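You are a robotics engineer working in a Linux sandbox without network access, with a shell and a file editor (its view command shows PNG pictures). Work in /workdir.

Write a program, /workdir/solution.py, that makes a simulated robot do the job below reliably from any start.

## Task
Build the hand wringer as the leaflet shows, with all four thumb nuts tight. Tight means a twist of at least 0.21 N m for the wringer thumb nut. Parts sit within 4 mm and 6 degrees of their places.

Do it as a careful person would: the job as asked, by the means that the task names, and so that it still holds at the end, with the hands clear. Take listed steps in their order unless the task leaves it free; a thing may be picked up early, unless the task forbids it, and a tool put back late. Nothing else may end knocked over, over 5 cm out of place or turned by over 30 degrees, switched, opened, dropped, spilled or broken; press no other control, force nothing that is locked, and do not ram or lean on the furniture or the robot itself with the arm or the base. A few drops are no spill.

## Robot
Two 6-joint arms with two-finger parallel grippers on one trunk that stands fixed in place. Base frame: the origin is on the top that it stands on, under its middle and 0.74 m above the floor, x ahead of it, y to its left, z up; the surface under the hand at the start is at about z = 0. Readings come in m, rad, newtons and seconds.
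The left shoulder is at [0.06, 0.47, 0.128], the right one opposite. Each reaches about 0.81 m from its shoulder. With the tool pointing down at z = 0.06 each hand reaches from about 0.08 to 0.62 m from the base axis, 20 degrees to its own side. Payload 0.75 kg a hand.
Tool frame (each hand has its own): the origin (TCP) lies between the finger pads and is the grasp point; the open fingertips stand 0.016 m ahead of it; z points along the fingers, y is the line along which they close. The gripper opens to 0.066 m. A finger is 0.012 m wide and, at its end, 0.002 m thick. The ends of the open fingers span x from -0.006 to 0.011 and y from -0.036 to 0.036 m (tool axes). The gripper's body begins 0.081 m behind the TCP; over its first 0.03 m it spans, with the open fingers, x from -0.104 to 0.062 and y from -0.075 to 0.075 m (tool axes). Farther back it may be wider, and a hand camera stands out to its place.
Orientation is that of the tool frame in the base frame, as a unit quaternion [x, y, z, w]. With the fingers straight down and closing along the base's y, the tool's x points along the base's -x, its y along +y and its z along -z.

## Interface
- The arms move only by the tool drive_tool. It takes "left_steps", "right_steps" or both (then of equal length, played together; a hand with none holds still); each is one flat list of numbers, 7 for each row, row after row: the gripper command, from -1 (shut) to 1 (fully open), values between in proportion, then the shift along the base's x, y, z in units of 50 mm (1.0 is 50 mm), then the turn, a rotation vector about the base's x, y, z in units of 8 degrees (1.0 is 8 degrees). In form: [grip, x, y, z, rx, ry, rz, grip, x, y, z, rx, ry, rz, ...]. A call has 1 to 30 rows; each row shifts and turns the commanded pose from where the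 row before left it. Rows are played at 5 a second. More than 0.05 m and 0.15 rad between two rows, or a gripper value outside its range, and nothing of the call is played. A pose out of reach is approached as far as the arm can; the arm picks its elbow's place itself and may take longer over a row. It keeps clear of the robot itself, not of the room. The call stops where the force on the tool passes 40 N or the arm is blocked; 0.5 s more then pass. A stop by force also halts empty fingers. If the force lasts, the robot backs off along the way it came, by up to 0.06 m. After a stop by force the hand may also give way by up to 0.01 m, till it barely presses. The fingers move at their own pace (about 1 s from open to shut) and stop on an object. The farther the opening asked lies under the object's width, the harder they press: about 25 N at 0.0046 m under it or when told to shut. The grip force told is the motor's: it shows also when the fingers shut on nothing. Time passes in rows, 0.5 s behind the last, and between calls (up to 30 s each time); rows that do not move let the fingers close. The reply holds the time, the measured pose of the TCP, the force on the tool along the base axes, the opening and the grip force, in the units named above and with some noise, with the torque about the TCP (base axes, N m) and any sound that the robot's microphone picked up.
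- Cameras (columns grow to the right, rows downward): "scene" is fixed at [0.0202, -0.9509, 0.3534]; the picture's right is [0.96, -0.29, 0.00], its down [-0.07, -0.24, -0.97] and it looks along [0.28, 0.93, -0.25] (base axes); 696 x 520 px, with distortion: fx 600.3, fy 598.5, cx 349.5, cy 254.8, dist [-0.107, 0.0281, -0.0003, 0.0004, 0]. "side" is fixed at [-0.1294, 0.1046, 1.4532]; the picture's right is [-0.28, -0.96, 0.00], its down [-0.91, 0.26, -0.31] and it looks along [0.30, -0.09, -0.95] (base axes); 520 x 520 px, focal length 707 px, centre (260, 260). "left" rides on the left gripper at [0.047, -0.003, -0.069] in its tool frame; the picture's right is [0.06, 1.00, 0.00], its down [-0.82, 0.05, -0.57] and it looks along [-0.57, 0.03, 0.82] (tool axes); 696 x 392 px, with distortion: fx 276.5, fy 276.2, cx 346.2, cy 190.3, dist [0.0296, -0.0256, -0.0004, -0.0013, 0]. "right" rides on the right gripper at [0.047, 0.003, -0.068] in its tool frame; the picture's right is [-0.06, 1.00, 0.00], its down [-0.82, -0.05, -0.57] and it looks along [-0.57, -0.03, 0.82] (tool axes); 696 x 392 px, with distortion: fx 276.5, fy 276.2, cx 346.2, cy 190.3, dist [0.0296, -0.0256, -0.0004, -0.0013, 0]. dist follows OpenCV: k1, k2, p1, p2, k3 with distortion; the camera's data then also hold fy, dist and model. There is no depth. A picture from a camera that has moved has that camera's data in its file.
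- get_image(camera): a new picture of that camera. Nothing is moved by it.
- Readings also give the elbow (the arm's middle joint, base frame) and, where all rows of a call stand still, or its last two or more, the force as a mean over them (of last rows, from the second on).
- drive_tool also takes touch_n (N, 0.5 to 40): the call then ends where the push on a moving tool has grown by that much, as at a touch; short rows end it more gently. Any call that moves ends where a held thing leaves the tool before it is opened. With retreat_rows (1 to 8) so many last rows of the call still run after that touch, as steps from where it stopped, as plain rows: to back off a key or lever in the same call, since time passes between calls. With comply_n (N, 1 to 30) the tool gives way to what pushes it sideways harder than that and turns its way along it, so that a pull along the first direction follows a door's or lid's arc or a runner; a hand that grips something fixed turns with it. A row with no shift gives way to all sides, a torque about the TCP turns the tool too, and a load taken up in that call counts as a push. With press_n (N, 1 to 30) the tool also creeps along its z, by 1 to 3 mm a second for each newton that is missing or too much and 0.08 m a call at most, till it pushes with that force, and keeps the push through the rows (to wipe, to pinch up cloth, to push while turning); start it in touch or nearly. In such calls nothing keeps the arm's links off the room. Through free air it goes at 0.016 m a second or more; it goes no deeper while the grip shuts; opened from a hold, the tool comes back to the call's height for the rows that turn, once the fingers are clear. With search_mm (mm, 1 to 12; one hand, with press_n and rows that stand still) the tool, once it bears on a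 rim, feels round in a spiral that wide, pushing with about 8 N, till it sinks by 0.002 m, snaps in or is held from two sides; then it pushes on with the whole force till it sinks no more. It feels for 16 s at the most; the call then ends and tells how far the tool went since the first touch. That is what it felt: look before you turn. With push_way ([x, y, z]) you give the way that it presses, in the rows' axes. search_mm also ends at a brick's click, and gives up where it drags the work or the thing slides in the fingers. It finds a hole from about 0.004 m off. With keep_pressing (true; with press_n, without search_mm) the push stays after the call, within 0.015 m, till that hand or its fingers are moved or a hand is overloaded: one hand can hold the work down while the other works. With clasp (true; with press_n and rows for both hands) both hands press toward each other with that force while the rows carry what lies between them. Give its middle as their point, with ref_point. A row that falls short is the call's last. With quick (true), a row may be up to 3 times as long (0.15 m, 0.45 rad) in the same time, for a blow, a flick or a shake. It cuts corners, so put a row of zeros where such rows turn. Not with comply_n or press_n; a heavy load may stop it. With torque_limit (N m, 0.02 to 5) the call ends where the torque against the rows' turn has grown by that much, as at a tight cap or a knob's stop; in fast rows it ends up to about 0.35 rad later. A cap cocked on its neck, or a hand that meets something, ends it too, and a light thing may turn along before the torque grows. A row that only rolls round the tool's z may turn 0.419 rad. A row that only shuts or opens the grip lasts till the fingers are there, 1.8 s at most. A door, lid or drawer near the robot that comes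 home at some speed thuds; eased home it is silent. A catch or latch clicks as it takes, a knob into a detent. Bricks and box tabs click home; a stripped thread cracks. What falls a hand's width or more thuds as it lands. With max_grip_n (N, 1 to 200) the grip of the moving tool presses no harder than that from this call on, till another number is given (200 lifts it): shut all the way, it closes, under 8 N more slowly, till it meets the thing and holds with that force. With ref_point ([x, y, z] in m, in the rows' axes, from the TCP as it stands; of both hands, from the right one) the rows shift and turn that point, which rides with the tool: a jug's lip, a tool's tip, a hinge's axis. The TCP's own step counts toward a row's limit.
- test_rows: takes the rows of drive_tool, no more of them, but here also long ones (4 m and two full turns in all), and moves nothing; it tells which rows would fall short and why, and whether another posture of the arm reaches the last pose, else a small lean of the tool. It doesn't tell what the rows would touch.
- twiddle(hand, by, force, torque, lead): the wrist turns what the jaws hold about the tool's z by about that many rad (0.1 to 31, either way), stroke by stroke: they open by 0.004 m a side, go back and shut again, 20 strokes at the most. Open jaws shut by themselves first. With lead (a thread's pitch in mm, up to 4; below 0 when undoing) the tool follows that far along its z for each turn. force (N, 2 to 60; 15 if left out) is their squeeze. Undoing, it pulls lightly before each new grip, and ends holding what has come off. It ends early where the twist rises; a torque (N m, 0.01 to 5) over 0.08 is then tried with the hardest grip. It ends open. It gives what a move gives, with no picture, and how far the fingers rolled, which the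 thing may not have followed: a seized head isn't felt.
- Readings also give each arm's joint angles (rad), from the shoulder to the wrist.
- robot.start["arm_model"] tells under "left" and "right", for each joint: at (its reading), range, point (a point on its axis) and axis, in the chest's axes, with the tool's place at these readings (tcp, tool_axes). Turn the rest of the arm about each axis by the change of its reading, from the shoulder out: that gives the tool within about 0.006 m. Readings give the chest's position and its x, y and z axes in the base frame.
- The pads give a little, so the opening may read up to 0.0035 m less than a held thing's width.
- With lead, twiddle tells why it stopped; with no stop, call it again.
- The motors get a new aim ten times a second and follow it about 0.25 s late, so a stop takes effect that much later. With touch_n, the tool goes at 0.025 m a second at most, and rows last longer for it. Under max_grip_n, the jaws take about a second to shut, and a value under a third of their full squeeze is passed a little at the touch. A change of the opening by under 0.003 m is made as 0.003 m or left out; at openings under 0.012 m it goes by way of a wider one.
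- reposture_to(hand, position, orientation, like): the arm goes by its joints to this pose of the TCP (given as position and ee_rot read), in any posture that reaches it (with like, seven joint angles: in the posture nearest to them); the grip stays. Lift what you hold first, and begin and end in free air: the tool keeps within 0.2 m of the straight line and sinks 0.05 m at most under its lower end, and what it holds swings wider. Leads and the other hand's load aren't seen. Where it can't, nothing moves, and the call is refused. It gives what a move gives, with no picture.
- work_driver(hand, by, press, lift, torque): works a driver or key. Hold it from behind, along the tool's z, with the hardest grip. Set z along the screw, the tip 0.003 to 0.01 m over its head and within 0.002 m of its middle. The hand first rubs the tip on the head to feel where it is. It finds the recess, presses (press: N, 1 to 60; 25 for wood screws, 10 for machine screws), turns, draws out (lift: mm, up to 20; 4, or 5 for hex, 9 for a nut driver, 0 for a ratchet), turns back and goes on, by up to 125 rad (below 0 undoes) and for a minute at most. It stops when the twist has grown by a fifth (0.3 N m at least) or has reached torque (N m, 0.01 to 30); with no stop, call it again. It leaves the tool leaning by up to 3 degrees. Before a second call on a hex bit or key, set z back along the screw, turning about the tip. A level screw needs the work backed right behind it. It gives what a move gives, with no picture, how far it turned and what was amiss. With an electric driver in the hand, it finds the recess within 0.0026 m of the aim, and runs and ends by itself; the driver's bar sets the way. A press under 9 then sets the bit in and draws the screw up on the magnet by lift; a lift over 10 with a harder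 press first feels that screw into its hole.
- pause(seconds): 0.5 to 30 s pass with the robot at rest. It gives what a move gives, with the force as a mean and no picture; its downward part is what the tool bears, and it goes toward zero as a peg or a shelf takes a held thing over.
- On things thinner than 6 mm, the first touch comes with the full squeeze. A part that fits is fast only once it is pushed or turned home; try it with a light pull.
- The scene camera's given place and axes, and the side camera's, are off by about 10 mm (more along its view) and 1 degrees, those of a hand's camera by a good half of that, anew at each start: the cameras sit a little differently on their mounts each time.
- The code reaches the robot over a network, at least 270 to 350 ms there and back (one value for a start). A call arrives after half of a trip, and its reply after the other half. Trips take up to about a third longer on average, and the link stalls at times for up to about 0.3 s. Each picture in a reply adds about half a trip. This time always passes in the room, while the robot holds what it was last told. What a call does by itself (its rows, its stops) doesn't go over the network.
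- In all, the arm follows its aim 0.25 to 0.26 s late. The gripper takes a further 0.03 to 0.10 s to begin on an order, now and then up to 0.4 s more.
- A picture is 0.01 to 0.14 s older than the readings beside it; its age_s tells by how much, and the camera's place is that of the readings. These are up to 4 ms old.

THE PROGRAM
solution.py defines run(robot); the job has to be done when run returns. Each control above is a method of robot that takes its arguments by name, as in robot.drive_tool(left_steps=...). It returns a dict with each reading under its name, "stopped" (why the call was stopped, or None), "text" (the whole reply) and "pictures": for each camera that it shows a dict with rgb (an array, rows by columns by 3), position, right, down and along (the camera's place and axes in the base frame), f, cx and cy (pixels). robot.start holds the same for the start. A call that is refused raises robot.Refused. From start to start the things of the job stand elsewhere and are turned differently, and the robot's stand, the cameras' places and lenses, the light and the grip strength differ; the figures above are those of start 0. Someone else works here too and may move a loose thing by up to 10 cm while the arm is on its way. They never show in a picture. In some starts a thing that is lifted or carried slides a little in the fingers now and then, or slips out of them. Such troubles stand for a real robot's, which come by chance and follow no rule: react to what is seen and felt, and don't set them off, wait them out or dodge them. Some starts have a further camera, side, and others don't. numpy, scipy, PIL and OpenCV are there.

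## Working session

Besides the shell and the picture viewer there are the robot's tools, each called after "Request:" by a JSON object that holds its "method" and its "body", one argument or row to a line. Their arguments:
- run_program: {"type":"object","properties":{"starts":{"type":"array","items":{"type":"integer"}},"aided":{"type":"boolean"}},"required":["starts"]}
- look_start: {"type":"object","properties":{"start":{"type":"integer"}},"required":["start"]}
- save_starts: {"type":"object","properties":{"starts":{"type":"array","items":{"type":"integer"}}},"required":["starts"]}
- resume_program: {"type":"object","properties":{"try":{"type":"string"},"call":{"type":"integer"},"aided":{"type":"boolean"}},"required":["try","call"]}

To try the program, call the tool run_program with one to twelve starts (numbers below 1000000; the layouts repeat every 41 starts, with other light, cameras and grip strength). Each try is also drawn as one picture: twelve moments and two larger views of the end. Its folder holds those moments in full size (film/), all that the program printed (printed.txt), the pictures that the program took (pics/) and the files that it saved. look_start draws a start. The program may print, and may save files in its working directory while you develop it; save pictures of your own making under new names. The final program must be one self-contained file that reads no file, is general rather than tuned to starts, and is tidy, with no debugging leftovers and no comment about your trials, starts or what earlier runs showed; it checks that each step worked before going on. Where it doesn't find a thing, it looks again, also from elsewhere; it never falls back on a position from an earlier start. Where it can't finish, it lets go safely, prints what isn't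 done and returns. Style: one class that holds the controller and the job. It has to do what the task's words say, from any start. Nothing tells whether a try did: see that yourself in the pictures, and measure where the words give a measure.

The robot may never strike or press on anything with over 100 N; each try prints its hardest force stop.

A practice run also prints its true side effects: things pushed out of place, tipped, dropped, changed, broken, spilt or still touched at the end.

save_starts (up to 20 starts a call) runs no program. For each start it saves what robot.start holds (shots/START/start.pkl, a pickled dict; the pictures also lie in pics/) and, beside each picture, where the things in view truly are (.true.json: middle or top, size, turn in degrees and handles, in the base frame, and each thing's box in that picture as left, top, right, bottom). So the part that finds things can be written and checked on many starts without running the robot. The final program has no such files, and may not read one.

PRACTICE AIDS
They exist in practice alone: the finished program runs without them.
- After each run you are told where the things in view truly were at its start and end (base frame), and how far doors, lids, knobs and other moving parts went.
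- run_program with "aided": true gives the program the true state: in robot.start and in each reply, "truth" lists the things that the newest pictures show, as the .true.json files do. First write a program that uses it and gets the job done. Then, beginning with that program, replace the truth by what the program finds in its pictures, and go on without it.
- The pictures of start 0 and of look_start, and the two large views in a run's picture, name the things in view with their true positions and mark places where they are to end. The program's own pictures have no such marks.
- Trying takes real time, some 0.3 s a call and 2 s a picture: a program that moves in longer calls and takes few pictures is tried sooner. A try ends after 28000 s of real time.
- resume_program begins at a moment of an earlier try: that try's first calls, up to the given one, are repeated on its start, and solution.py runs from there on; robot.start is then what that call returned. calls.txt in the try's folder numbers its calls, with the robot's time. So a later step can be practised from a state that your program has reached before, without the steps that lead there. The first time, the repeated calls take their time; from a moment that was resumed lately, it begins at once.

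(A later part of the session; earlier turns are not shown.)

```bash
cd /workdir; cat src/g_search.py src/h_parts.py src/i_room.py
```

```text
# ---------------------------------------------------------------- searching a picture for a shape

def edge_field(view):
    """How marked an edge runs through each pixel, as a vector at twice the edge's angle."""
    if not hasattr(view, 'field'):
        smooth = cv2.GaussianBlur(view.rgb, (0, 0), 0.8)
        across, down = (cv2.Sobel(smooth, cv2.CV_32F, *order, scale=0.125) for order in ((1, 0), (0, 1)))
        level = contrast(across, smooth)[0], contrast(down, smooth)[0]
        rising, falling = (contrast((across + sign * down) * np.float32(0.5 ** 0.5), smooth)[0] for sign in (1, -1))
        field = np.dstack([level[0] ** 2 - level[1] ** 2, rising ** 2 - falling ** 2])
        field *= (view.usable / (level[0] ** 2 + level[1] ** 2 + 0.035 ** 2))[..., None]
        view.field = cv2.GaussianBlur(field, (0, 0), 1.2)
    return view.field


def match_shape(view, shape, pose, likeness, reach):
    """Slides a shape over the picture by up to reach (m): its best level shift and how well colour and edges agree."""
    corners = project(view, carry(pose, np.concatenate(shape.hulls)))
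    depth = (pose[:3, 3] - view.pose[:3, 3]) @ view.pose[:3, 2]
    slide = int(reach * view.focal[0] / max(depth, 0.05)) + 1
    bounds = np.array(view.usable.shape[::-1])
    corner = np.maximum(corners.min(0) - 5, -slide).astype(int)
    size = np.minimum(corners.max(0) + 6, bounds + slide).astype(int) - corner
    if depth < 0.03 or size.min() < 4:
        return pose, -1.0
    body = silhouette(view, shape, pose, corner, tuple(size))
    rim = cv2.dilate(body, np.ones((7, 7))) - body
    template = np.zeros(body.shape + (3,), np.float32)
    template[..., 0] = body / max(body.sum(), 1) - rim / max(rim.sum(), 1)
    eye = carry(inverse(pose), view.pose[:3, 3])
    points, along = edge_samples(shape, eye)
    facing = ~blocked(shape, points, eye)
    pixels = project(view, carry(pose, points[facing]))
    run = (project(view, carry(pose, points[facing] + along[facing] * 0.1 * MM)) - pixels) @ (1, 1j)
    column, row = np.round(pixels - corner).astype(int).T
    within = (column >= 0) & (column < size[0]) & (row >= 0) & (row < size[1])
    doubled = (-run ** 2 / (abs(run) + 1e-9) / (abs(run).sum() + 1e-9))[within]
    np.add.at(template, (row[within], column[within]), np.c_[0 * doubled.real, doubled.real, doubled.imag] * 1.5)
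    window = np.zeros((size[1] + 2 * slide, size[0] + 2 * slide, 3), np.float32)
    low, high = np.maximum(corner - slide, 0), np.minimum(corner + size + slide, bounds)
    source = np.s_[low[1]:high[1], low[0]:high[0]]
    low, high = low - corner + slide, high - corner + slide
    window[low[1]:high[1], low[0]:high[0]] = np.dstack([likeness[source], edge_field(view)[source]])
    _, score, _, place = cv2.minMaxLoc(cv2.matchTemplate(window, template, cv2.TM_CCORR))
    middle = point_at_height(view, project(view, pose[:3, 3]) + place - slide, pose[2, 3])
    return frame(middle, pose[:3, :3]), score


def likeliest(view, shape, poses, nominal, covers, count):
    """Those of many poses near a nominal one whose edges agree best with the picture, no two of them alike."""
    edges, small = visible_edges(view, shape, nominal, covers), halved(view)
    placed = np.einsum('mij,nj->mni', poses[:, :3, :3], edges.points) + poses[:, None, :3, 3]
    pixels = project(small, placed)
    doubled = (edges.normals @ (1, 1j)) ** 2 * edges.weights
    scores = (sample(edge_field(small), pixels) * np.c_[doubled.real, doubled.imag]).sum((1, 2))
    found = []
    for _ in range(count if len(edges.points) else 0):
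        found.append(scores.argmax())
        scores[np.linalg.norm(pixels - pixels[found[-1]], axis=2).mean(1) < 4] = -np.inf
    return poses[found]


# ---------------------------------------------------------------- the wringer and its parts (mm)
# The station's frame lies on the mat under the middle of the wringer's base: x to the rear, y along the rollers.

ROD_X, ROD_Y, ROD_TOP = 28.0, 98.4, 166.4
ROD_PLACES = [(x, y) for y in (ROD_Y, -ROD_Y) for x in (ROD_X, -ROD_X)]
PLATE_TOP, PEDESTAL_TOP = 14.6, 55.8
NUT_LOOSE, NUT_TIGHT, NUT_ABOVE_BAR = 162.0, 154.3, 163.5
CRADLE_SEAT = 36 * MM
PAD = np.array([3, 0, 9]) * MM
FULL_OPENING = 66 * MM


def bearing_block(y, bottom, top, lower_notch, upper_notch):
    return [(-40, -5.8, y - 10, y + 10, bottom, top), (5.8, 40, y - 10, y + 10, bottom, top),
            (-5.8, 5.8, y - 10, y + 10, bottom + lower_notch, top - upper_notch)]


def bores(places, levels, radius=4.6):
    return [((x, y, level), radius) for x, y in places for level in levels]


STATION = make_shape(
    [(-60, 60, -121.3, 121.3, 0, PLATE_TOP), (-63.8, -60, -50.2, 50.2, 5.5, PLATE_TOP),
     (-47.3, -44.9, -59.8, 59.8, PLATE_TOP, 17.2), (44.9, 47.3, -59.8, 59.8, PLATE_TOP, 17.2),
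     *bearing_block(ROD_Y, PLATE_TOP, PEDESTAL_TOP, 0, 5.6), *bearing_block(-ROD_Y, PLATE_TOP, PEDESTAL_TOP, 0, 5.6)],
    [((x, y, (PEDESTAL_TOP + 165) / 2), 2, 3.9, 165 - PEDESTAL_TOP) for x, y in ROD_PLACES],
    rings=bores(ROD_PLACES, [145.3], 3.9) + bores(ROD_PLACES, [ROD_TOP], 2.95), spacing=5)
MAT = make_shape([(-235, 100, -430, 430, -9, 0)], spacing=10)
FIXTURES = make_shape([(x - 17, x + 17, y - 7, y + 7, 0, 44) for x in (-180, -100) for y in (194, 386)],
                      [((-100, -200 - 55 * k, 4), 2, 4, 8) for k in range(4)], spacing=4)
LEAFLET = make_shape([(0, 5, -215, 215, 0, 310)], spacing=30)
LEAFLET_POSE = frame((0.105, 0, -MAT_TOP), turn(Y * np.radians(29.5)))
ROBOT_FEET = make_shape([], [((0, 0, 250), 2, 60, 500), ((60, 470, 70), 2, 90, 140), ((60, -470, 70), 2, 90, 140)], spacing=30)
WALLS = make_shape([(0, 700, 660, 665, 0, 500), (0, 700, -665, -660, 0, 500), (700, 705, -660, 660, 0, 500)], spacing=50)
UNSEEN_CLUTTER = make_shape([(150, 700, -600, 600, 185, 195), (580, 590, -600, 600, 195, 330)], spacing=50)

FINGER = [(-3, 11.5, 0, 4, 10, 16), (-6, 12.5, 0, 7.5, 3, 10), (-9, 14, 0, 12, -7, 3), (-14, 17, 1, 18, -20, -7),
          (-21, 22, 3, 23, -36, -20), (-27, 27, 4, 27, -79, -36)]
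PALM = make_shape([(-23, 23, -76, 76, -102, -79), (23, 64, -14, 14, -102, -80), (40, 64, -14, 14, -80, -66),
                   (-104, -60, -22, 22, -135, -104), (-112, -23, -22, 22, -150, -114), (-35, 35, -35, 35, -220, -102)], spacing=50)
FOREARM = make_shape([], [((0, 0, -140), 2, 40, 340)], spacing=50)


@cache
def fingers_at(width_mm):
    return make_shape([(x0, x1, *sorted((side * (y0 + width_mm / 2), side * (y1 + width_mm / 2))), z0, z1)
                       for x0, x1, y0, y1, z0, z1 in FINGER for side in (-1, 1)], spacing=50)


def spins(axis, count, flip=None):
    """Turns about an axis in equal steps; with flip, each also after a half turn about that second axis."""
    turns = [turn(axis * 2 * np.pi * k / count) for k in range(count)]
    return frame(axes=np.array(turns + ([] if flip is None else [each @ turn(flip * np.pi) for each in turns])))


def grasps_about(closing, approach, width, points, pitches, shallower=(0,), cost=0.0):
    """Grasps across a width: pads on one of the points (or short of it), the approach pitched about the closing line."""
    found = []
    for point, pitch, short, side in product(np.array(points, float), pitches, shallower, (1, -1)):
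        z = turn(closing * np.radians(pitch)) @ approach
        axes = np.c_[np.cross(side * closing, z), side * closing, z]
        found.append(Record(pose=frame((point - short * z) * MM - axes @ PAD, axes), width=width * MM,
                            cost=cost + 0.1 * short + np.linalg.norm(point - points[0]) / 40))
    return found


def distinct(rotations, symmetries):
    """Those rotations of a part that differ by more than one of its symmetries."""
    kept = []
    for each in rotations:
        if not kept or np.einsum('aij,bij->ab', np.array(kept), each @ symmetries[:, :3, :3]).max() < 2.97:
            kept.append(each)
    return np.array(kept)


def make_kind(name, shape, colour, symmetries, grasps, places, way_in, squeeze=200, rests=(Z,), leans=(), mass=0.03,
              mark=None, usual=None, ledge=0):
    """A kind of part. Its rests and leans are directions in it that may point up; its way in leads to its places."""
    def turned(ups, step):
        return distinct([yawed(yaw) @ (swing(up, Z) if up @ Z > -0.9 else turn(X * np.pi))
                         for up in ups for yaw in range(0, 360, step)], symmetries)

    return Record(name=name, shape=shape, colour=colour, symmetries=symmetries, grasps=grasps, squeeze=squeeze, mass=mass,
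                  places=frame(np.array(places) * MM), way_in=np.array(way_in) * MM, rests=turned(rests, 30),
                  attitudes=turned(rests + leans, 15 if radius_of(shape) > 0.03 else 30), mark=mark, usual=usual,
                  rest_ups=np.concatenate([symmetries[:, :3, :3] @ up for up in rests]),
                  is_large=radius_of(shape) > 0.06, ledge=ledge * MM,
                  spin=unit(rotvec_of(symmetries[1])) if len(symmetries) > 4 else None)


def over_rods(bottom):
    return [(0, 0, ROD_TOP - bottom + 18), (0, 0, ROD_TOP - bottom + 6)]


NEAR_UPRIGHT = (0, 7.5, -7.5, 15, -15, 22.5, -22.5, 30, -30, 37.5, -37.5, 45, -45)
ALL_ROUND = NEAR_UPRIGHT + tuple(range(60, 301, 15))
ROLLER = [((0, 0, 0), 1, 19.9, 138.6), ((0, 0, 0), 1, 9, 174)]
WHEEL = ((0, -132, 0), 1, 28.5, 12)
BLOCK_BORES = [(-ROD_X, 0), (ROD_X, 0)]

PAN = make_kind(
    'drip pan',
    make_shape([(-41.6, 41.6, -85.1, 85.1, -8.5, -7), (-41.6, -40.2, -85.1, 85.1, -7, 6.9), (40.2, 41.6, -85.1, 85.1, -7, 6.9),
                (-40.2, 40.2, -85.1, -83.7, -7, 6.9), (-40.2, 40.2, 83.7, 85.1, -7, 6.9)],
               [((x, 0, 6.9), 1, 1.6, 168) for x in (-40.9, 40.9)] + [((0, y, 6.9), 0, 1.6, 81) for y in (-84.4, 84.4)], spacing=4),
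    'white', spins(Z, 2), grasps_about(X, -Z, 3, [(41, y, 4.5) for y in (0, 8, -8, 16, -16, 24, -24)], np.arange(-24, 25, 4)),
    [(0, 0, PLATE_TOP + 8.5)], [(-105, 0, 58), (0, 0, 58), (0, 0, 51)], ledge=PEDESTAL_TOP - PLATE_TOP)
DRIVE_ROLLER = make_kind(
    'drive roller', make_shape([], ROLLER + [((0, -10, 0), 1, 5, 244), WHEEL], spacing=4),
    'cream and red', spins(Y, 24), grasps_about(X, -Z, 40, [(0, -26, -2)], NEAR_UPRIGHT),
    [(0, 0, 55.2)], [(0, 0, 132), (0, 0, 17)], ledge=7.5, mark=(make_shape([], [WHEEL]), 'red'), usual=(-0.1, 0.29, 0.04))
TALL_BLOCK = make_kind(
    'tall bearing block', make_shape(bearing_block(0, -20.3, 20.3, 5.5, 5.5), [], bores(BLOCK_BORES, (-20.3, 20.3))),
    'tan', spins(Z, 2, X),
    grasps_about(Y, -Z, 20, [(0, 0, 0), (14, 0, 0), (-14, 0, 0)], NEAR_UPRIGHT + (60, -60, 75, -75, 90), (4, 8, 12))
    + grasps_about(Y, -Z, 20, [(30, 0, 8), (-30, 0, 8)], (0, 15, -15, 30, -30, 45, -45, 60, -60), (0, 5), 0.9)
    + grasps_about(Z, -Y, 41, [(15, 0, 0), (-15, 0, 0)], NEAR_UPRIGHT + (60, -60, 75, -75, 90), (0, 4), 0.5),
    [(0, y, 76.3) for y in (ROD_Y, -ROD_Y)], over_rods(PEDESTAL_TOP), rests=(Z, X, Y))
PRESSURE_ROLLER = make_kind(
    'pressure roller', make_shape([], ROLLER + [((0, 0, 0), 1, 5, 224)], spacing=4),
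    'cream', spins(Y, 24, Z), grasps_about(X, -Z, 40, [(0, 0, -2)], NEAR_UPRIGHT),
    [(0, 0, 96.3)], [(0, 0, 91), (0, 0, 17)], ledge=7.5, usual=(-0.18, 0.29, 0.04))
SHORT_BLOCK = make_kind(
    'short bearing block', make_shape(bearing_block(0, -9.8, 9.8, 5.4, 0), [], bores(BLOCK_BORES, (-9.8, 9.8))),
    'brown', spins(Z, 2),
    grasps_about(Y, -Z, 20, [(0, 0, 0), (14, 0, 0), (-14, 0, 0)], ALL_ROUND, (1, 4, 7))
    + grasps_about(Y, -Z, 20, [(30, 0, 0), (-30, 0, 0)], (0, 15, -15, 30, -30, 45, -45, 60, -60), (1, 4), 0.9)
    + grasps_about(Z, -Y, 20, [(15, 0, 0), (-15, 0, 0)], range(0, 360, 15), (1, 4), 0.5),
    [(0, y, 106.8) for y in (ROD_Y, -ROD_Y)], over_rods(96.8), rests=(Z, X, Y, -Z))
BUFFER = make_kind(
    'rubber buffer', make_shape([], [((0, 0, 0), 2, 8.9, 17.6), ((0, 0, 0), 2, 4.6, 19.6)], bores([(0, 0)], (-9.8, 9.8)), spacing=2),
    'red', spins(Z, 24, X), grasps_about(Y, -Z, 18, [(0, 0, 0)], NEAR_UPRIGHT + (60, -60, 75, -75, 90), (1, 3, 5)),
    [(x, y, 126.8) for x, y in ROD_PLACES], over_rods(116.8), squeeze=5.0, rests=(Z, X), leans=(unit(X + 1.5 * Z),))
YOKE = make_kind(
    'yoke', make_shape([(-40, 40, 85.6, 111, -9.7, -0.3), (-40, 40, -111, -85.6, -9.7, -0.3), (-14.8, 14.8, -85.6, 85.6, -9.2, 9.2)], [],
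                       bores(ROD_PLACES, (-9.7, -0.3)), spacing=4),
    'green', spins(Z, 2), grasps_about(X, -Z, 30, [(0, 0, 0), (0, 12, 0), (0, -12, 0)], NEAR_UPRIGHT, (1, 4)),
    [(0, 0, 146.8)], over_rods(136.8))
NUT = make_kind(
    'thumb nut', make_shape([], [((0, 0, 2), 2, 13.5, 11), ((0, 0, -5.5), 2, 8, 4)],
                            bores([(0, 0)], (-7.5, 7.5), 4.25), spacing=2),
    'brass', spins(Z, 24), grasps_about(Y, -Z, 27.5, [(0, 0, 2)], ALL_ROUND, (0, 2, 4)),
    [(x, y, NUT_LOOSE) for x, y in ROD_PLACES], over_rods(NUT_LOOSE - 7.5), rests=(Z, X, -Z),
    leans=(unit(X + 2 * Z), unit(X + 0.8 * Z)))
LEAFLET_ORDER = (PAN, DRIVE_ROLLER, TALL_BLOCK, PRESSURE_ROLLER, SHORT_BLOCK, BUFFER, YOKE, NUT)


# ---------------------------------------------------------------- keeping clear of things

AMPLE = 15 * MM


def probes_of(shape):
    if not hasattr(shape, 'probes'):
        shape.probes = surface_points(shape, min(max(1.3 * shape.spacing, 4 * MM), 16 * MM)).astype(np.float32)
    return shape.probes


def make_room(things, station):
    """What a hand must not touch: points on all the things, and the table with its mat."""
    points = [carry(each.pose, probes_of(each.shape)) for each in things]
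    return Record(points=np.concatenate(points).astype(np.float32), from_base=inverse(station))


def hand_bodies(width, held=None):
    """The solids that ride on a tool, with their poses on it."""
    fingers = fingers_at(int(round(width / MM)))
    return [Record(shape=fingers, pose=frame()), Record(shape=PALM, pose=frame())] + ([held] if held else [])


def placed_on(tool, bodies):
    return [Record(shape=body.shape, pose=tool @ body.pose) for body in bodies]


def arm_bodies(arm, joints):
    """The forearm, the hand and what it holds, where they are at these joint angles."""
    links = linkage(arm, true_joints(arm, joints, arm.errors))
    forearm = Record(shape=FOREARM, pose=frame(links.wrist, swing(Z, links.wrist - links.elbow)))
    return [forearm] + placed_on(links.tool, hand_bodies(arm.width, arm.held))


def height_over_ground(room, points):
    return np.minimum(points[..., 2], distance_to(MAT, carry(room.from_base, points)))


def clearance(room, bodies, tool):
    """The smallest gap, up to an ample one, between the room and the bodies at this pose of the tool."""
    least = AMPLE
    for body in bodies:
        pose, shape = tool @ body.pose, body.shape
        points = carry(inverse(pose).astype(np.float32), room.points)
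        for axis in (2, 0, 1):
            points = points[abs(2 * points[:, axis] - shape.low[axis] - shape.high[axis])
                            < shape.high[axis] - shape.low[axis] + 2 * least]
        if len(points):
            least = min(least, distance_to(shape, points).min())
        least = min(least, height_over_ground(room, carry(pose, shape.corners)).min())
    return least


def line_between(start, end, spacing):
    """Poses along a straight way, the start left out; a turn counts as its arc at 0.15 m."""
    step = step_between(start, end)
    count = max(1, int(np.ceil(max(np.linalg.norm(step[:3]), 0.15 * np.linalg.norm(step[3:])) / spacing)))
    return np.array([nudged(start, step * (k + 1) / count) for k in range(count)])


def joint_line(arm, start, end, spacing):
    """Joint angles along a straight way in joint space, the start left out, with about this spacing of the tool."""
    tools = linkage(arm, np.linspace(start, end, 9)).tool
    steps = step_between(tools[:-1], tools[1:])
    longest = max(np.linalg.norm(steps[:, :3], axis=1).max(), 0.25 * np.linalg.norm(steps[:, 3:], axis=1).max())
    return np.linspace(start, end, max(1, int(np.ceil(8 * longest / spacing))) + 1)[1:]


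def find_route(room, arm, bodies, start, goal, margin):
    """Corners in joint space of a free way to the goal, lifting the hand as little as needed; None if there is none."""
    ends = true_tool(arm, np.array([start, goal]))
    gaps = np.array([clearance(room, bodies, each) for each in ends])

    @cache
    def is_free(a, b):
        for tool in true_tool(arm, joint_line(arm, np.array(a), np.array(b), 14 * MM)):
            away = np.linalg.norm(ends[:, :3, 3] - tool[:3, 3], axis=1)
            if clearance(room, bodies, tool) < min(margin, *(gaps + 0.2 * np.maximum(away - 0.03, 0))) - 1.5 * MM:
                return False
        return True

    def lifted(joints, by):
        return np.clip(joints + by * np.array([0, -1, 0, 0, 1, 0]), arm.limits[:, 0] + 0.1, arm.limits[:, 1] - 0.1)

    def ways_out(joints, tool):
        straight = readings_for(arm, np.array([shifted(tool, 0.04 * Z), backed_off(tool, 0.05), shifted(tool, 0.09 * Z)]))[0]
        straight = [each for each in straight if abs(each - joints).max() < 0.8]
        return [joints, lifted(joints, 0.12), *straight, *(lifted(joints, by) for by in (0.25, 0.42, 0.6))]

    pairs = product(enumerate(ways_out(start, ends[0])), enumerate(ways_out(goal, ends[1])))
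    detours = [(a[1], b[1]) for a, b in sorted(pairs, key=lambda pair: pair[0][0] + pair[1][0])]
    scatter = np.random.default_rng(0).normal(0, (0.15, 0.1, 0.15, 0.1, 0.1, 0.1), (40, 2, 6))
    detours += [(lifted(start + a, 0.3), lifted(goal + b, 0.3)) for a, b in scatter]
    for first, second in detours:
        corners = [tuple(each) for each in (start, first, second, goal)]
        between = [each for each in corners[1:3] if each not in corners[::3]]
        if all(joints_for(arm, linkage(arm, each).tool)[1] > -0.05 for each in between):
            if all(corners[k] == corners[k + 1] or is_free(corners[k], corners[k + 1]) for k in (0, 2, 1)):
                return [np.array(b) for a, b in zip(corners, corners[1:]) if a != b]
    return None
```

```bash
cd /workdir; cat src/j_plan.py src/k_find.py
```

```text
# ---------------------------------------------------------------- choosing grasps and places to look from

PICK_BACK, PLACE_BACK, LIFT = 50 * MM, 30 * MM, 35 * MM
PICK_GAP, PLACE_GAP = 6 * MM, 3.5 * MM
NUT_OPENING, NUT_GRIP_DEPTH, STROKE_STEP = 35 * MM, 7.5, 0.135
RELAY_SPOTS = [(x, y, 0) for x in (-0.19, -0.15, -0.11) for y in np.arange(-0.3, 0.16, 0.03)]


def posture_costs(arm, room, tools, width, way, back, lean, leeway):
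    """How awkward tool poses are, along with the way to them and back from them; infinite where out of reach."""
    costs = np.full(len(tools), np.inf)
    index = np.flatnonzero(tools[:, 2, 2] < -np.cos(np.radians(lean)))
    tips = np.array([(x * MM, side * (width / 2 + 4 * MM), 16 * MM) for x in (-3, 11.5) for side in (-1, 1)])
    tips = tips @ tools[index, :3, :3].swapaxes(1, 2) + tools[index, None, :3, 3]
    index, least = index[height_over_ground(room, tips).min(1) > 1 * MM - leeway], -15 * leeway
    joints, spare = readings_for(arm, tools[index])
    index, joints, spare = index[spare > least], joints[spare > least], spare[spare > least]
    tools = tools[index]
    for each in [backed_off(tools, back)] + [shifted(tools, offset) for offset in way]:
        other, other_spare = readings_for(arm, each)
        spare = np.where(abs(other - joints).max(-1, initial=0) < 1.5, np.minimum(spare, other_spare), -1)
    looking_down = -tools[:, 2, :3] @ arm.mount[:3, 2]
    costs[index] = np.where(spare > least, 2.5 * (1 + tools[:, 2, 2]) + 1.0 * (1 - looking_down)
                            + 14 * np.maximum(0.3 - spare, 0) ** 2 + 0.02 * joints[:, 5] ** 2, np.inf)
    return costs


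def crowding(room, tool, width, way, back, leeway):
    """How tight it gets for the hand at a pose, on its way there and on its way back; infinite where it would touch."""
    corners = [tool] + [shifted(tool, offset) for offset in way[::-1]]
    path = [tool[None], line_between(tool, backed_off(tool, back), 16 * MM)]
    path, cost = np.concatenate(path + [line_between(a, b, 28 * MM) for a, b in zip(corners, corners[1:])]), 0
    for body, weight, enough in zip(hand_bodies(width), (1.2, 3.0), (5 * MM, 11 * MM)):
        least = enough
        for each in path:
            least = min(least, clearance(room, [body], each))
            if least < 1.2 * MM - leeway:
                return np.inf
        cost += weight * (1 - least / enough) ** 2
    return cost


def cheapest(estimates, cost_of, tries):
    """The least cost and its index, where no cost is under its estimate; options with good estimates are tried first."""
    best = (np.inf, 0)
    for index in np.argsort(estimates)[:tries]:
        if estimates[index] + 0.1 >= best[0]:
            break
        best = min(best, (cost_of(index), index))
    return best


def make_goal(poses, way, costs=0.0, lean=61, is_source=False, is_final=False):
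    """Poses that a part may be taken from or put in, with the way to them and how far the tool may lean there."""
    return Record(poses=poses, way=way, costs=costs, lean=lean, is_final=is_final, approaches={},
                  back=PICK_BACK if is_source else PLACE_BACK, gap=PICK_GAP if is_source else PLACE_GAP)


def make_approach(arm, room, goal, grasps, leeway=0):
    """The ways to bring the hand to a goal: estimates by grasp and pose, and the best free one for a grasp.

    The leeway (m) is taken off the usual margins."""
    tools = goal.poses @ np.array([each.pose for each in grasps])[:, None]
    narrowest = min(each.width for each in grasps) + 2 * goal.gap
    costs = posture_costs(arm, room, tools.reshape(-1, 4, 4), narrowest, goal.way, goal.back, goal.lean, leeway)
    costs = costs.reshape(tools.shape[:2]) + goal.costs

    @cache
    def best_with(g):
        width = grasps[g].width + 2 * goal.gap
        return cheapest(costs[g], lambda k: costs[g, k] + crowding(room, tools[g, k], width, goal.way, goal.back, leeway), 16)

    return Record(costs=costs, best_with=best_with)


def approach_to(arm, room, goal, kind, leeway=0):
    if arm.hand not in goal.approaches:
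        goal.approaches[arm.hand] = make_approach(arm, room, goal, kind.grasps, leeway)
    return goal.approaches[arm.hand]


def ways_to_pick(arm, room, part):
    source = make_goal(part.pose @ part.kind.symmetries, [LIFT * Z], lean=61 + 3 * part.leeway / MM, is_source=True)
    return approach_to(arm, room, source, part.kind, part.leeway)


def plan_transfer(arm, room, part, goal):
    """The best grasp for one hand to take a part to a goal; its cost is infinite if there is none."""
    kind = part.kind
    pick, place = ways_to_pick(arm, room, part), approach_to(arm, room, goal, kind)
    own = np.array([each.cost for each in kind.grasps])

    def cost_of(g):
        picking = pick.best_with(g)[0]
        return picking if picking == np.inf else own[g] + picking + place.best_with(g)[0]

    cost, g = cheapest(own + pick.costs.min(1) + place.costs.min(1), cost_of, 120)
    grasp = kind.symmetries[pick.best_with(g)[1]] @ kind.grasps[g].pose if cost < np.inf else None
    return Record(cost=cost, arm=arm, part=part, grasp=grasp, width=kind.grasps[g].width)


def picking_cost(arm, room, part):
    pick = ways_to_pick(arm, room, part)
    return cheapest(pick.costs.min(1), lambda g: pick.best_with(g)[0], 120)[0]


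def relay_goal(arms, room, kind, station, onward):
    """Poses on the mat from which one of the hands can take a part on to a goal, with what that will cost."""
    spots = carry(station, RELAY_SPOTS)
    low = room.points[room.points[:, 2] < 0.12, :2]
    free = np.array([np.linalg.norm(low - spot[:2], axis=1).min() for spot in spots]) - radius_of(kind.shape)
    appeal, chosen = np.minimum(free, 0.04) - 0.08 * abs(spots[:, 1]), []
    for _ in range(5):
        chosen.append(np.argmax(np.where(free > 8 * MM, appeal, -9)))
        appeal -= 0.03 * np.exp(-np.sum((spots - spots[chosen[-1]]) ** 2, axis=1) / 0.06 ** 2)
    poses = np.array([grounded(station, kind.shape, frame(spots[k], axes)) for k in chosen for axes in kind.rests])
    variants = (poses[:, None] @ kind.symmetries).reshape(-1, 4, 4)
    costs = np.full(len(poses), np.inf)
    for arm in arms:
        place = approach_to(arm, room, onward, kind)
        placing = place.costs.min(1) + [each.cost for each in kind.grasps]
        useful = [g for g in np.argsort(placing)[:150] if placing[g] < np.inf]
        if onward.is_final:
            useful = list(islice((g for g in useful if place.best_with(g)[0] < np.inf), 40))
            placing[useful] = [place.best_with(g)[0] + kind.grasps[g].cost for g in useful]
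        if useful:
            pick = make_approach(arm, room, make_goal(variants, [LIFT * Z], is_source=True), [kind.grasps[g] for g in useful])
            costs = np.minimum(costs, (pick.costs + placing[useful, None]).min(0).reshape(len(poses), -1).min(1))
    costs += np.repeat(np.where(free[chosen] > 8 * MM, 10 * np.maximum(0.04 - free[chosen], 0), np.inf), len(kind.rests))
    costs = np.repeat(costs, len(kind.symmetries))
    return make_goal(variants[costs < np.inf], [25 * MM * Z], costs[costs < np.inf])


LOOKING_AXES = np.array([turn(np.radians(tilt) * yawed(azimuth) @ X) @ yawed(roll) @ np.diag([-1.0, 1, -1])
                         for tilt in (0, 15, 30, 45, 58) for azimuth in range(0, 360 if tilt else 1, 22)
                         for roll in range(0, 360, 30)])


def viewpoints(arm, points, distance, direction):
    """Joint angles from which the hand's camera sees the points past the fingers, the best along the direction first."""
    rays = LOOKING_AXES @ unit(30 * MM * Z - arm.mount[:3, 3])
    middle = (points.min(0) + points.max(0)) / 2
    tools = frame(middle - distance * rays - LOOKING_AXES @ arm.mount[:3, 3], LOOKING_AXES)
    joints, spare = readings_for(arm, tools)
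    on_tool = (points - tools[:, None, :3, 3]) @ LOOKING_AXES
    hidden = 1 - falls_on(arm.window.usable, project(arm.window, on_tool.reshape(-1, 3))).reshape(len(tools), -1).mean(1)
    costs = (12 * np.sum((rays - unit(direction)) ** 2, axis=1) + 5 * hidden + 12 * np.maximum(0.3 - spare, 0) ** 2
             + 0.3 * np.linalg.norm(joints - arm.joints, axis=1))
    return [joints[k] for k in np.argsort(costs) if spare[k] > 0]


def blur_of(view, shape, pose, covers, focus, belief):
    """How unsure (m) a fit in this view leaves the level position of a shape at a focus."""
    edges = visible_edges(view, shape, pose, covers)
    slopes = edge_slopes(view, edges, pose, focus)
    return np.sqrt(np.trace(np.linalg.inv(slopes.T * edges.weights * 0.1 @ slopes + belief)[:2, :2]))


def sighting_poses(arm, tool, station, things, focus):
    """Poses near that of a laden tool, first those from which the camera sees most of the station near a focus."""
    view, scored = Record(**{**vars(arm.window), 'pose': arm.mount}), []
    mask_fingers(view, frame(), arm.width)
    for x, y, z in product((-0.015, 0, 0.015, 0.03), (-0.05, -0.025, 0, 0.025, 0.05), (0, 0.02)):
        offset = x * unit(tool[:3, 0] * (1, 1, 0)) + y * unit(tool[:3, 1] * (1, 1, 0)) + z * Z
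        view.pose = shifted(tool, offset) @ arm.mount
        covers = [*placed_on(shifted(tool, offset), [arm.held]), *things]
        scored.append((blur_of(view, STATION, station, covers, focus, firmness(2, 0.6)) + 0.004 * np.linalg.norm(offset),
                       tuple(offset)))
    return [shifted(tool, np.array(offset)) for _, offset in sorted(scored)]


def turning_stroke(arm, room, nut, leans=(0, 12, -12, 24, -24, 36, -36, 48, -48)):
    """Tool poses that go clockwise round a tight nut's axis, as far as the arm and the yoke's bar allow."""
    best, (fingers, palm) = (-np.inf, []), hand_bodies(NUT_OPENING)
    for lean in np.radians(leans):
        axes = turn(Y * lean) @ np.diag([-1.0, 1, -1])
        depth = (NUT_GRIP_DEPTH - 5.2 * abs(np.sin(lean))) / np.cos(lean)
        grasp = frame((2 * Z - axes @ (4, 0, 16 - depth)) * MM, axes)
        tools = nut @ frame(axes=spun(2, -STROKE_STEP * np.arange(80))) @ grasp
        joints, spare = readings_for(arm, tools)
        spare, run = np.minimum(spare, readings_for(arm, shifted(tools, LIFT * Z))[1] + 0.1), []
        for index, tool in enumerate(tools):
            if (spare[index] < 0.12 or clearance(room, [palm], tool) < 10 * MM
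                    or clearance(room, [fingers], shifted(tool, 3 * MM * Z)) < 3 * MM):
                run = []
                continue
            run = run[-27:] + [index] if run and abs(joints[index] - joints[index - 1]).max() < 0.4 else [index]
            merit = np.log(len(run)) - 0.6 * abs(lean) + min(spare[run].min(), 0.3)
            best = max(best, (merit, tools[run]), key=lambda each: each[0])
    return best[1]


def patch_around(centre, half):
    return np.array([np.add(centre, (x, y, 0)) for x, y in product(np.linspace(-half, half, 5), repeat=2)])


# ---------------------------------------------------------------- finding things in pictures

SURE, DOUBTFUL = 0.64, 0.5


def ramp(values, low, high):
    return np.clip((values - low) / (high - low), 0, 1)


def tints_of(rgb):
    """Redness, yellowness and lightness, as logarithms."""
    red, green, blue = np.moveaxis(np.log(rgb + 6), -1, 0)
    return np.stack([red - green, green - blue, green], -1)


def mat_tints(views, station):
    grid = carry(station, [(x, y, 0) for x in np.arange(-0.22, 0.09, 0.01) for y in np.arange(-0.4, 0.4, 0.01)])
    seen = [(view, project(view, grid)) for view in views]
    return np.median(np.concatenate([tints_of(sample(view.rgb, pixels[falls_on(view.usable, pixels)]))
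                                     for view, pixels in seen]), axis=0)


def likeness_of(view, colour):
    """How much each pixel looks like one of the parts' colours, judged against the mat as this camera shows it."""
    if not hasattr(view, 'colours'):
        red, yellow, light = np.moveaxis(tints_of(view.rgb) - view.arm.mat.astype(np.float32), -1, 0)
        scarlet, brass = ramp(red - 0.3 * yellow, 0.3, 0.5), ramp(yellow - red, 0.16, 0.34)
        shade = cv2.blur(np.dstack([light * view.usable, view.usable]), (int(view.focal[0] * 0.4),) * 2)
        bright = ramp(light - shade[..., 0] / (shade[..., 1] + 1e-3), 0.03, 0.25)
        brown = ramp(red - 0.6 * yellow, 0.05, 0.11) * (1 - scarlet)
        view.colours = {'red': scarlet, 'brown': brown, 'green': ramp(-red, 0.15, 0.3),
                        'brass': np.maximum(brass, ramp(view.rgb[..., 1], 238, 250)) * ramp(red, -0.3, -0.15),
                        'tan': ramp(red, 0.04, 0.11) * (1 - scarlet) * (1 - brass) * (1 - 0.8 * brown),
                        'cream': bright * ramp(-red, -0.09, -0.04) * ramp(red, -0.2, -0.13),
                        'white': ramp(-yellow, 0.02, 0.08) * ramp(light, -0.9, -0.3)}
        view.colours['cream and red'] = np.maximum(view.colours['cream'], scarlet)
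    return view.colours[colour] * view.usable


def search_station(view, pose, reach):
    likeness = likeness_of(view, 'green')
    for slide, yaws in ((reach, (-10, -5, 0, 5, 10)), (0.02, (-2, 0, 2))):
        pose, score = max((match_shape(view, STATION, frame(pose[:3, 3], yawed(yaw) @ pose[:3, :3]), likeness, slide)
                           for yaw in yaws), key=lambda each: each[1])
    return pose, score


def fit_station(view, pose, covers=()):
    """The best of several fits, since the base's many parallel edges can catch a single one."""
    belief, scatter = firmness(20, 4), np.random.default_rng(0).normal(0, [4 * MM] * 3 + [0.02] * 3, (6, 6))
    best = max((fit_pose(view, STATION, pose, belief, covers, reach) for reach in (5, 16)), key=lambda fit: fit.support)
    for step in scatter:
        best = max(best, fit_pose(view, STATION, nudged(best.pose, step), belief, covers, 8), key=lambda fit: fit.support)
    return best


def grounded(station, shape, pose):
    """The pose raised or lowered till the shape rests on the table, the mat or the rollers' cradles."""
    x, y, z = carry(inverse(station) @ pose, probes_of(shape)).T
    floor = np.where((x > MAT.low[0]) & (x < MAT.high[0]) & (abs(y) < MAT.high[1]), 0, -MAT_TOP)
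    floor[(abs(abs(x + 0.14) - 0.04) < 0.015) & (abs(abs(y - 0.29) - 0.096) < 0.003)] = CRADLE_SEAT
    return shifted(pose, Z * (floor - z).max())


def covers_of(view, things, pose, radius):
    """Those things that may hide something of this size at this pose."""
    def spread(centre, size):
        return np.degrees(np.arcsin(min(1, size / np.linalg.norm(centre - eye))))

    eye, found = view.pose[:3, 3], []
    for each in things:
        centre, size = carry(each.pose, (each.shape.low + each.shape.high) / 2), radius_of(each.shape)
        if angle_between(centre - eye, pose[:3, 3] - eye) < spread(centre, size) + spread(pose[:3, 3], radius):
            found.append(each)
    return found


def rated(view, kind, fit):
    """The fit with a rating of how well edges and colour bear it out."""
    def likeness_within(shape, colour):
        inner = (silhouette(view, shape, fit.pose) > 0) & view.usable
        outer = (cv2.dilate(inner.view(np.uint8), np.ones((7, 7))) > inner) & view.usable
        return [likeness_of(view, colour)[area].sum() / max(area.sum(), 20) for area in (inner, outer)]

    within, around = likeness_within(kind.shape, kind.colour)
    marked = min(within, likeness_within(*kind.mark)[0]) if kind.mark else within
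    fit.rating = (fit.support + 0.15 * (within - around)) * min(1, 2.5 * marked) * min(1, 0.45 + fit.share)
    return fit


def fit_lying(view, kind, station, pose, covers, reach=6):
    """Fits a part that rests on the ground; it counts as level unless a slight slant fits clearly better."""
    for width in (reach, 3.5):
        fit = fit_pose(view, kind.shape, pose, firmness((15, 15, 1.5), (12, 12, 20)), covers, width,
                       grounded(station, kind.shape, pose))
        pose = fit.pose
    ups = kind.rest_ups @ pose[:3, :3].T
    up = ups[ups[:, 2].argmax()]
    if angle_between(up, Z) < 10:
        pose = grounded(station, kind.shape, frame(pose[:3, 3], swing(up, Z) @ pose[:3, :3]))
        level = fit_pose(view, kind.shape, pose, firmness((15, 15, 1), (0.15, 0.15, 20)), covers, 5)
        fit = level if level.support > fit.support - 0.06 else fit
    return rated(view, kind, fit)


def search_part(view, kind, station, spot, reach, things):
    """The best fit of a kind of part within reach of a spot, however it lies."""
    def matches(picture, poses, slide):
        likeness = likeness_of(picture, kind.colour)
        found = [match_shape(picture, kind.shape, grounded(station, kind.shape, pose), likeness, slide) for pose in poses]
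        return [pose for pose, _ in sorted(found, key=lambda each: -each[1])]

    radius, rough = radius_of(kind.shape), view
    while radius * rough.focal[0] > 45 * np.linalg.norm(spot - view.pose[:3, 3]):
        rough = halved(rough)
    coarse = matches(rough, frame(spot, kind.attitudes), reach)[:4]
    fine = [matches(view, [frame(pose[:3, 3], yawed(yaw) @ pose[:3, :3]) for yaw in (-5, 0, 5)], 0.008)[0] for pose in coarse]
    covers = covers_of(view, things, frame(spot), radius + reach)
    return max((fit_lying(view, kind, station, pose, covers) for pose in fine), key=lambda fit: fit.rating)


def rating_in_all(views, kind, station, pose, things):
    """The mean rating of a pose over the views that show the most of it, from nearest by."""
    def shown(view):
        return visible_edges(view, kind.shape, pose).share ** 2 / np.linalg.norm(view.pose[:3, 3] - pose[:3, 3])

    views = sorted(views, key=shown)[-3:]
    fits = [fit_lying(view, kind, station, pose, covers_of(view, things, pose, radius_of(kind.shape)), 4) for view in views]
    return np.average([fit.rating for fit in fits], weights=[(shown(view) * fit.share) ** 2 + 1e-9 for view, fit in zip(views, fits)])


def hunting_ground(view, kind, station, things, near):
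    """Where a view shows the table, free of known things, and how much each spot there hints at a kind of part."""
    small = halved(view)
    ground = point_at_height(small, np.dstack(np.indices(small.usable.shape)[::-1]), 0.02)
    x, y, _ = np.moveaxis(carry(inverse(station), ground), -1, 0)
    distance = np.linalg.norm(ground - view.pose[:3, 3], axis=-1)
    free = small.usable & (x > -0.36) & (x < 0.25) & (abs(y) < 0.58) & (distance < 0.42)
    for each in things:
        free &= cv2.dilate(silhouette(small, each.shape, each.pose), np.ones((5, 5))) == 0
    field = cv2.pyrDown(edge_field(view)) * free[..., None]
    layers = np.dstack([field, np.linalg.norm(field, axis=-1), likeness_of(small, kind.colour) * free])
    size = int(min(radius_of(kind.shape), 0.07) * small.focal[0] / view.pose[2, 3]) | 1
    layers = cv2.blur(cv2.blur(layers, (size, size)), (size, size))
    varied = np.maximum(layers[..., 2] - 0.85 * np.linalg.norm(layers[..., :2], axis=-1), 0)
    favour = 1 - distance + (0 if near is None else 2 * np.exp(-np.sum((ground - near)[..., :2] ** 2, axis=-1) / 0.05 ** 2))
    return Record(view=view, ground=ground, hints=layers[..., 3] * np.sqrt(varied) * favour * free)


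def hunt(views, kind, station, things, count, near=None):
    """Fits of up to so many parts of a kind that the views show besides the known things."""
    grounds, fits = [hunting_ground(view, kind, station, things, near) for view in views], []
    radius = radius_of(kind.shape)
    for attempt in range(2 * count + len(views) + 2):
        best = max(grounds, key=lambda each: each.hints.max())
        if best.hints.max() < 0.04 or sum(fit.rating > SURE for fit in fits) >= count:
            break
        spot = best.ground.reshape(-1, 3)[best.hints.argmax()]
        if attempt < 2 and near is not None and np.linalg.norm(spot - near) < radius:
            fit = search_part(best.view, kind, station, near, 0.02, things)
        else:
            fit = search_part(best.view, kind, station, spot, 0.7 * radius + 0.005, things)
        best.hints *= np.linalg.norm(best.ground - spot, axis=-1) > 0.7 * min(radius, 0.06)
        if fit.rating > DOUBTFUL:
            fit.rating = rating_in_all(views, kind, station, fit.pose, things)
        if fit.rating > DOUBTFUL:
            rivals = [each for each in fits if overlap(kind.shape, fit.pose, each.pose)]
            if all(fit.rating > each.rating for each in rivals):
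                fits = [each for each in fits if all(each is not rival for rival in rivals)] + [fit]
            for each in grounds if fit.rating > SURE else [best]:
                each.hints *= cv2.dilate(silhouette(halved(each.view), kind.shape, fit.pose), np.ones((5, 5))) == 0
    return sorted(fits, key=lambda fit: -fit.rating)[:count]


def overlap(shape, pose, other):
    return np.mean(distance_to(shape, carry(inverse(other) @ pose, probes_of(shape))) < 1 * MM) > 0.1


def aligned(kind, pose, reference):
    """Of the poses that look the same, the one nearest to a reference."""
    variants = pose @ kind.symmetries
    pose = variants[np.einsum('nij,ij->n', variants[:, :3, :3], reference[:3, :3]).argmax()]
    if kind.spin is None:
        return pose
    return frame(pose[:3, 3], swing(reference[:3, :3] @ kind.spin, pose[:3, :3] @ kind.spin) @ reference[:3, :3])


def fit_held(view, kind, tool, held, covers):
    """Fits a part in the fingers. The farther it would have slid or swung on the pads, the better it has to fit."""
    radius, pads, believed = radius_of(kind.shape), carry(tool, PAD), tool @ held
    swings = np.linspace(-0.45, 0.45, 2 * int(max(0.45 * radius / (2 * MM), 4)) + 1)
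    steps = np.arange(-5, 6) * 2 * MM
    slides = np.array(list(product([0] if kind.ledge else steps, [0], steps))) @ tool[:3, :3].T
    swung = np.array([frame(pads, turn(tool[:3, 1] * angle)) @ shifted(believed, -pads) for angle in swings])
    starts = likeliest(view, kind.shape, shifted(swung[:, None], slides).reshape(-1, 4, 4), believed, covers, 3)
    near, wide = (firmness((0.1 if kind.ledge else slide, 0.7, slide), np.array([1.5, swing, 1.5]) * min(1, 0.04 / radius), tool[:3, :3])
                  for slide, swing in ((0.5, 1.5), (2.5, 6)))
    fits = [fit_pose(view, kind.shape, believed, near, covers, 5)]
    fits += [fit_pose(view, kind.shape, start, wide, covers, 8) for start in (believed, *starts)]

    def merit(fit):
        slid, swung = gap_between(believed, fit.pose)
        return fit.support - 0.05 * (fit is not fits[0]) - 6 * slid - 0.002 * swung

    return max(fits, key=merit)
```

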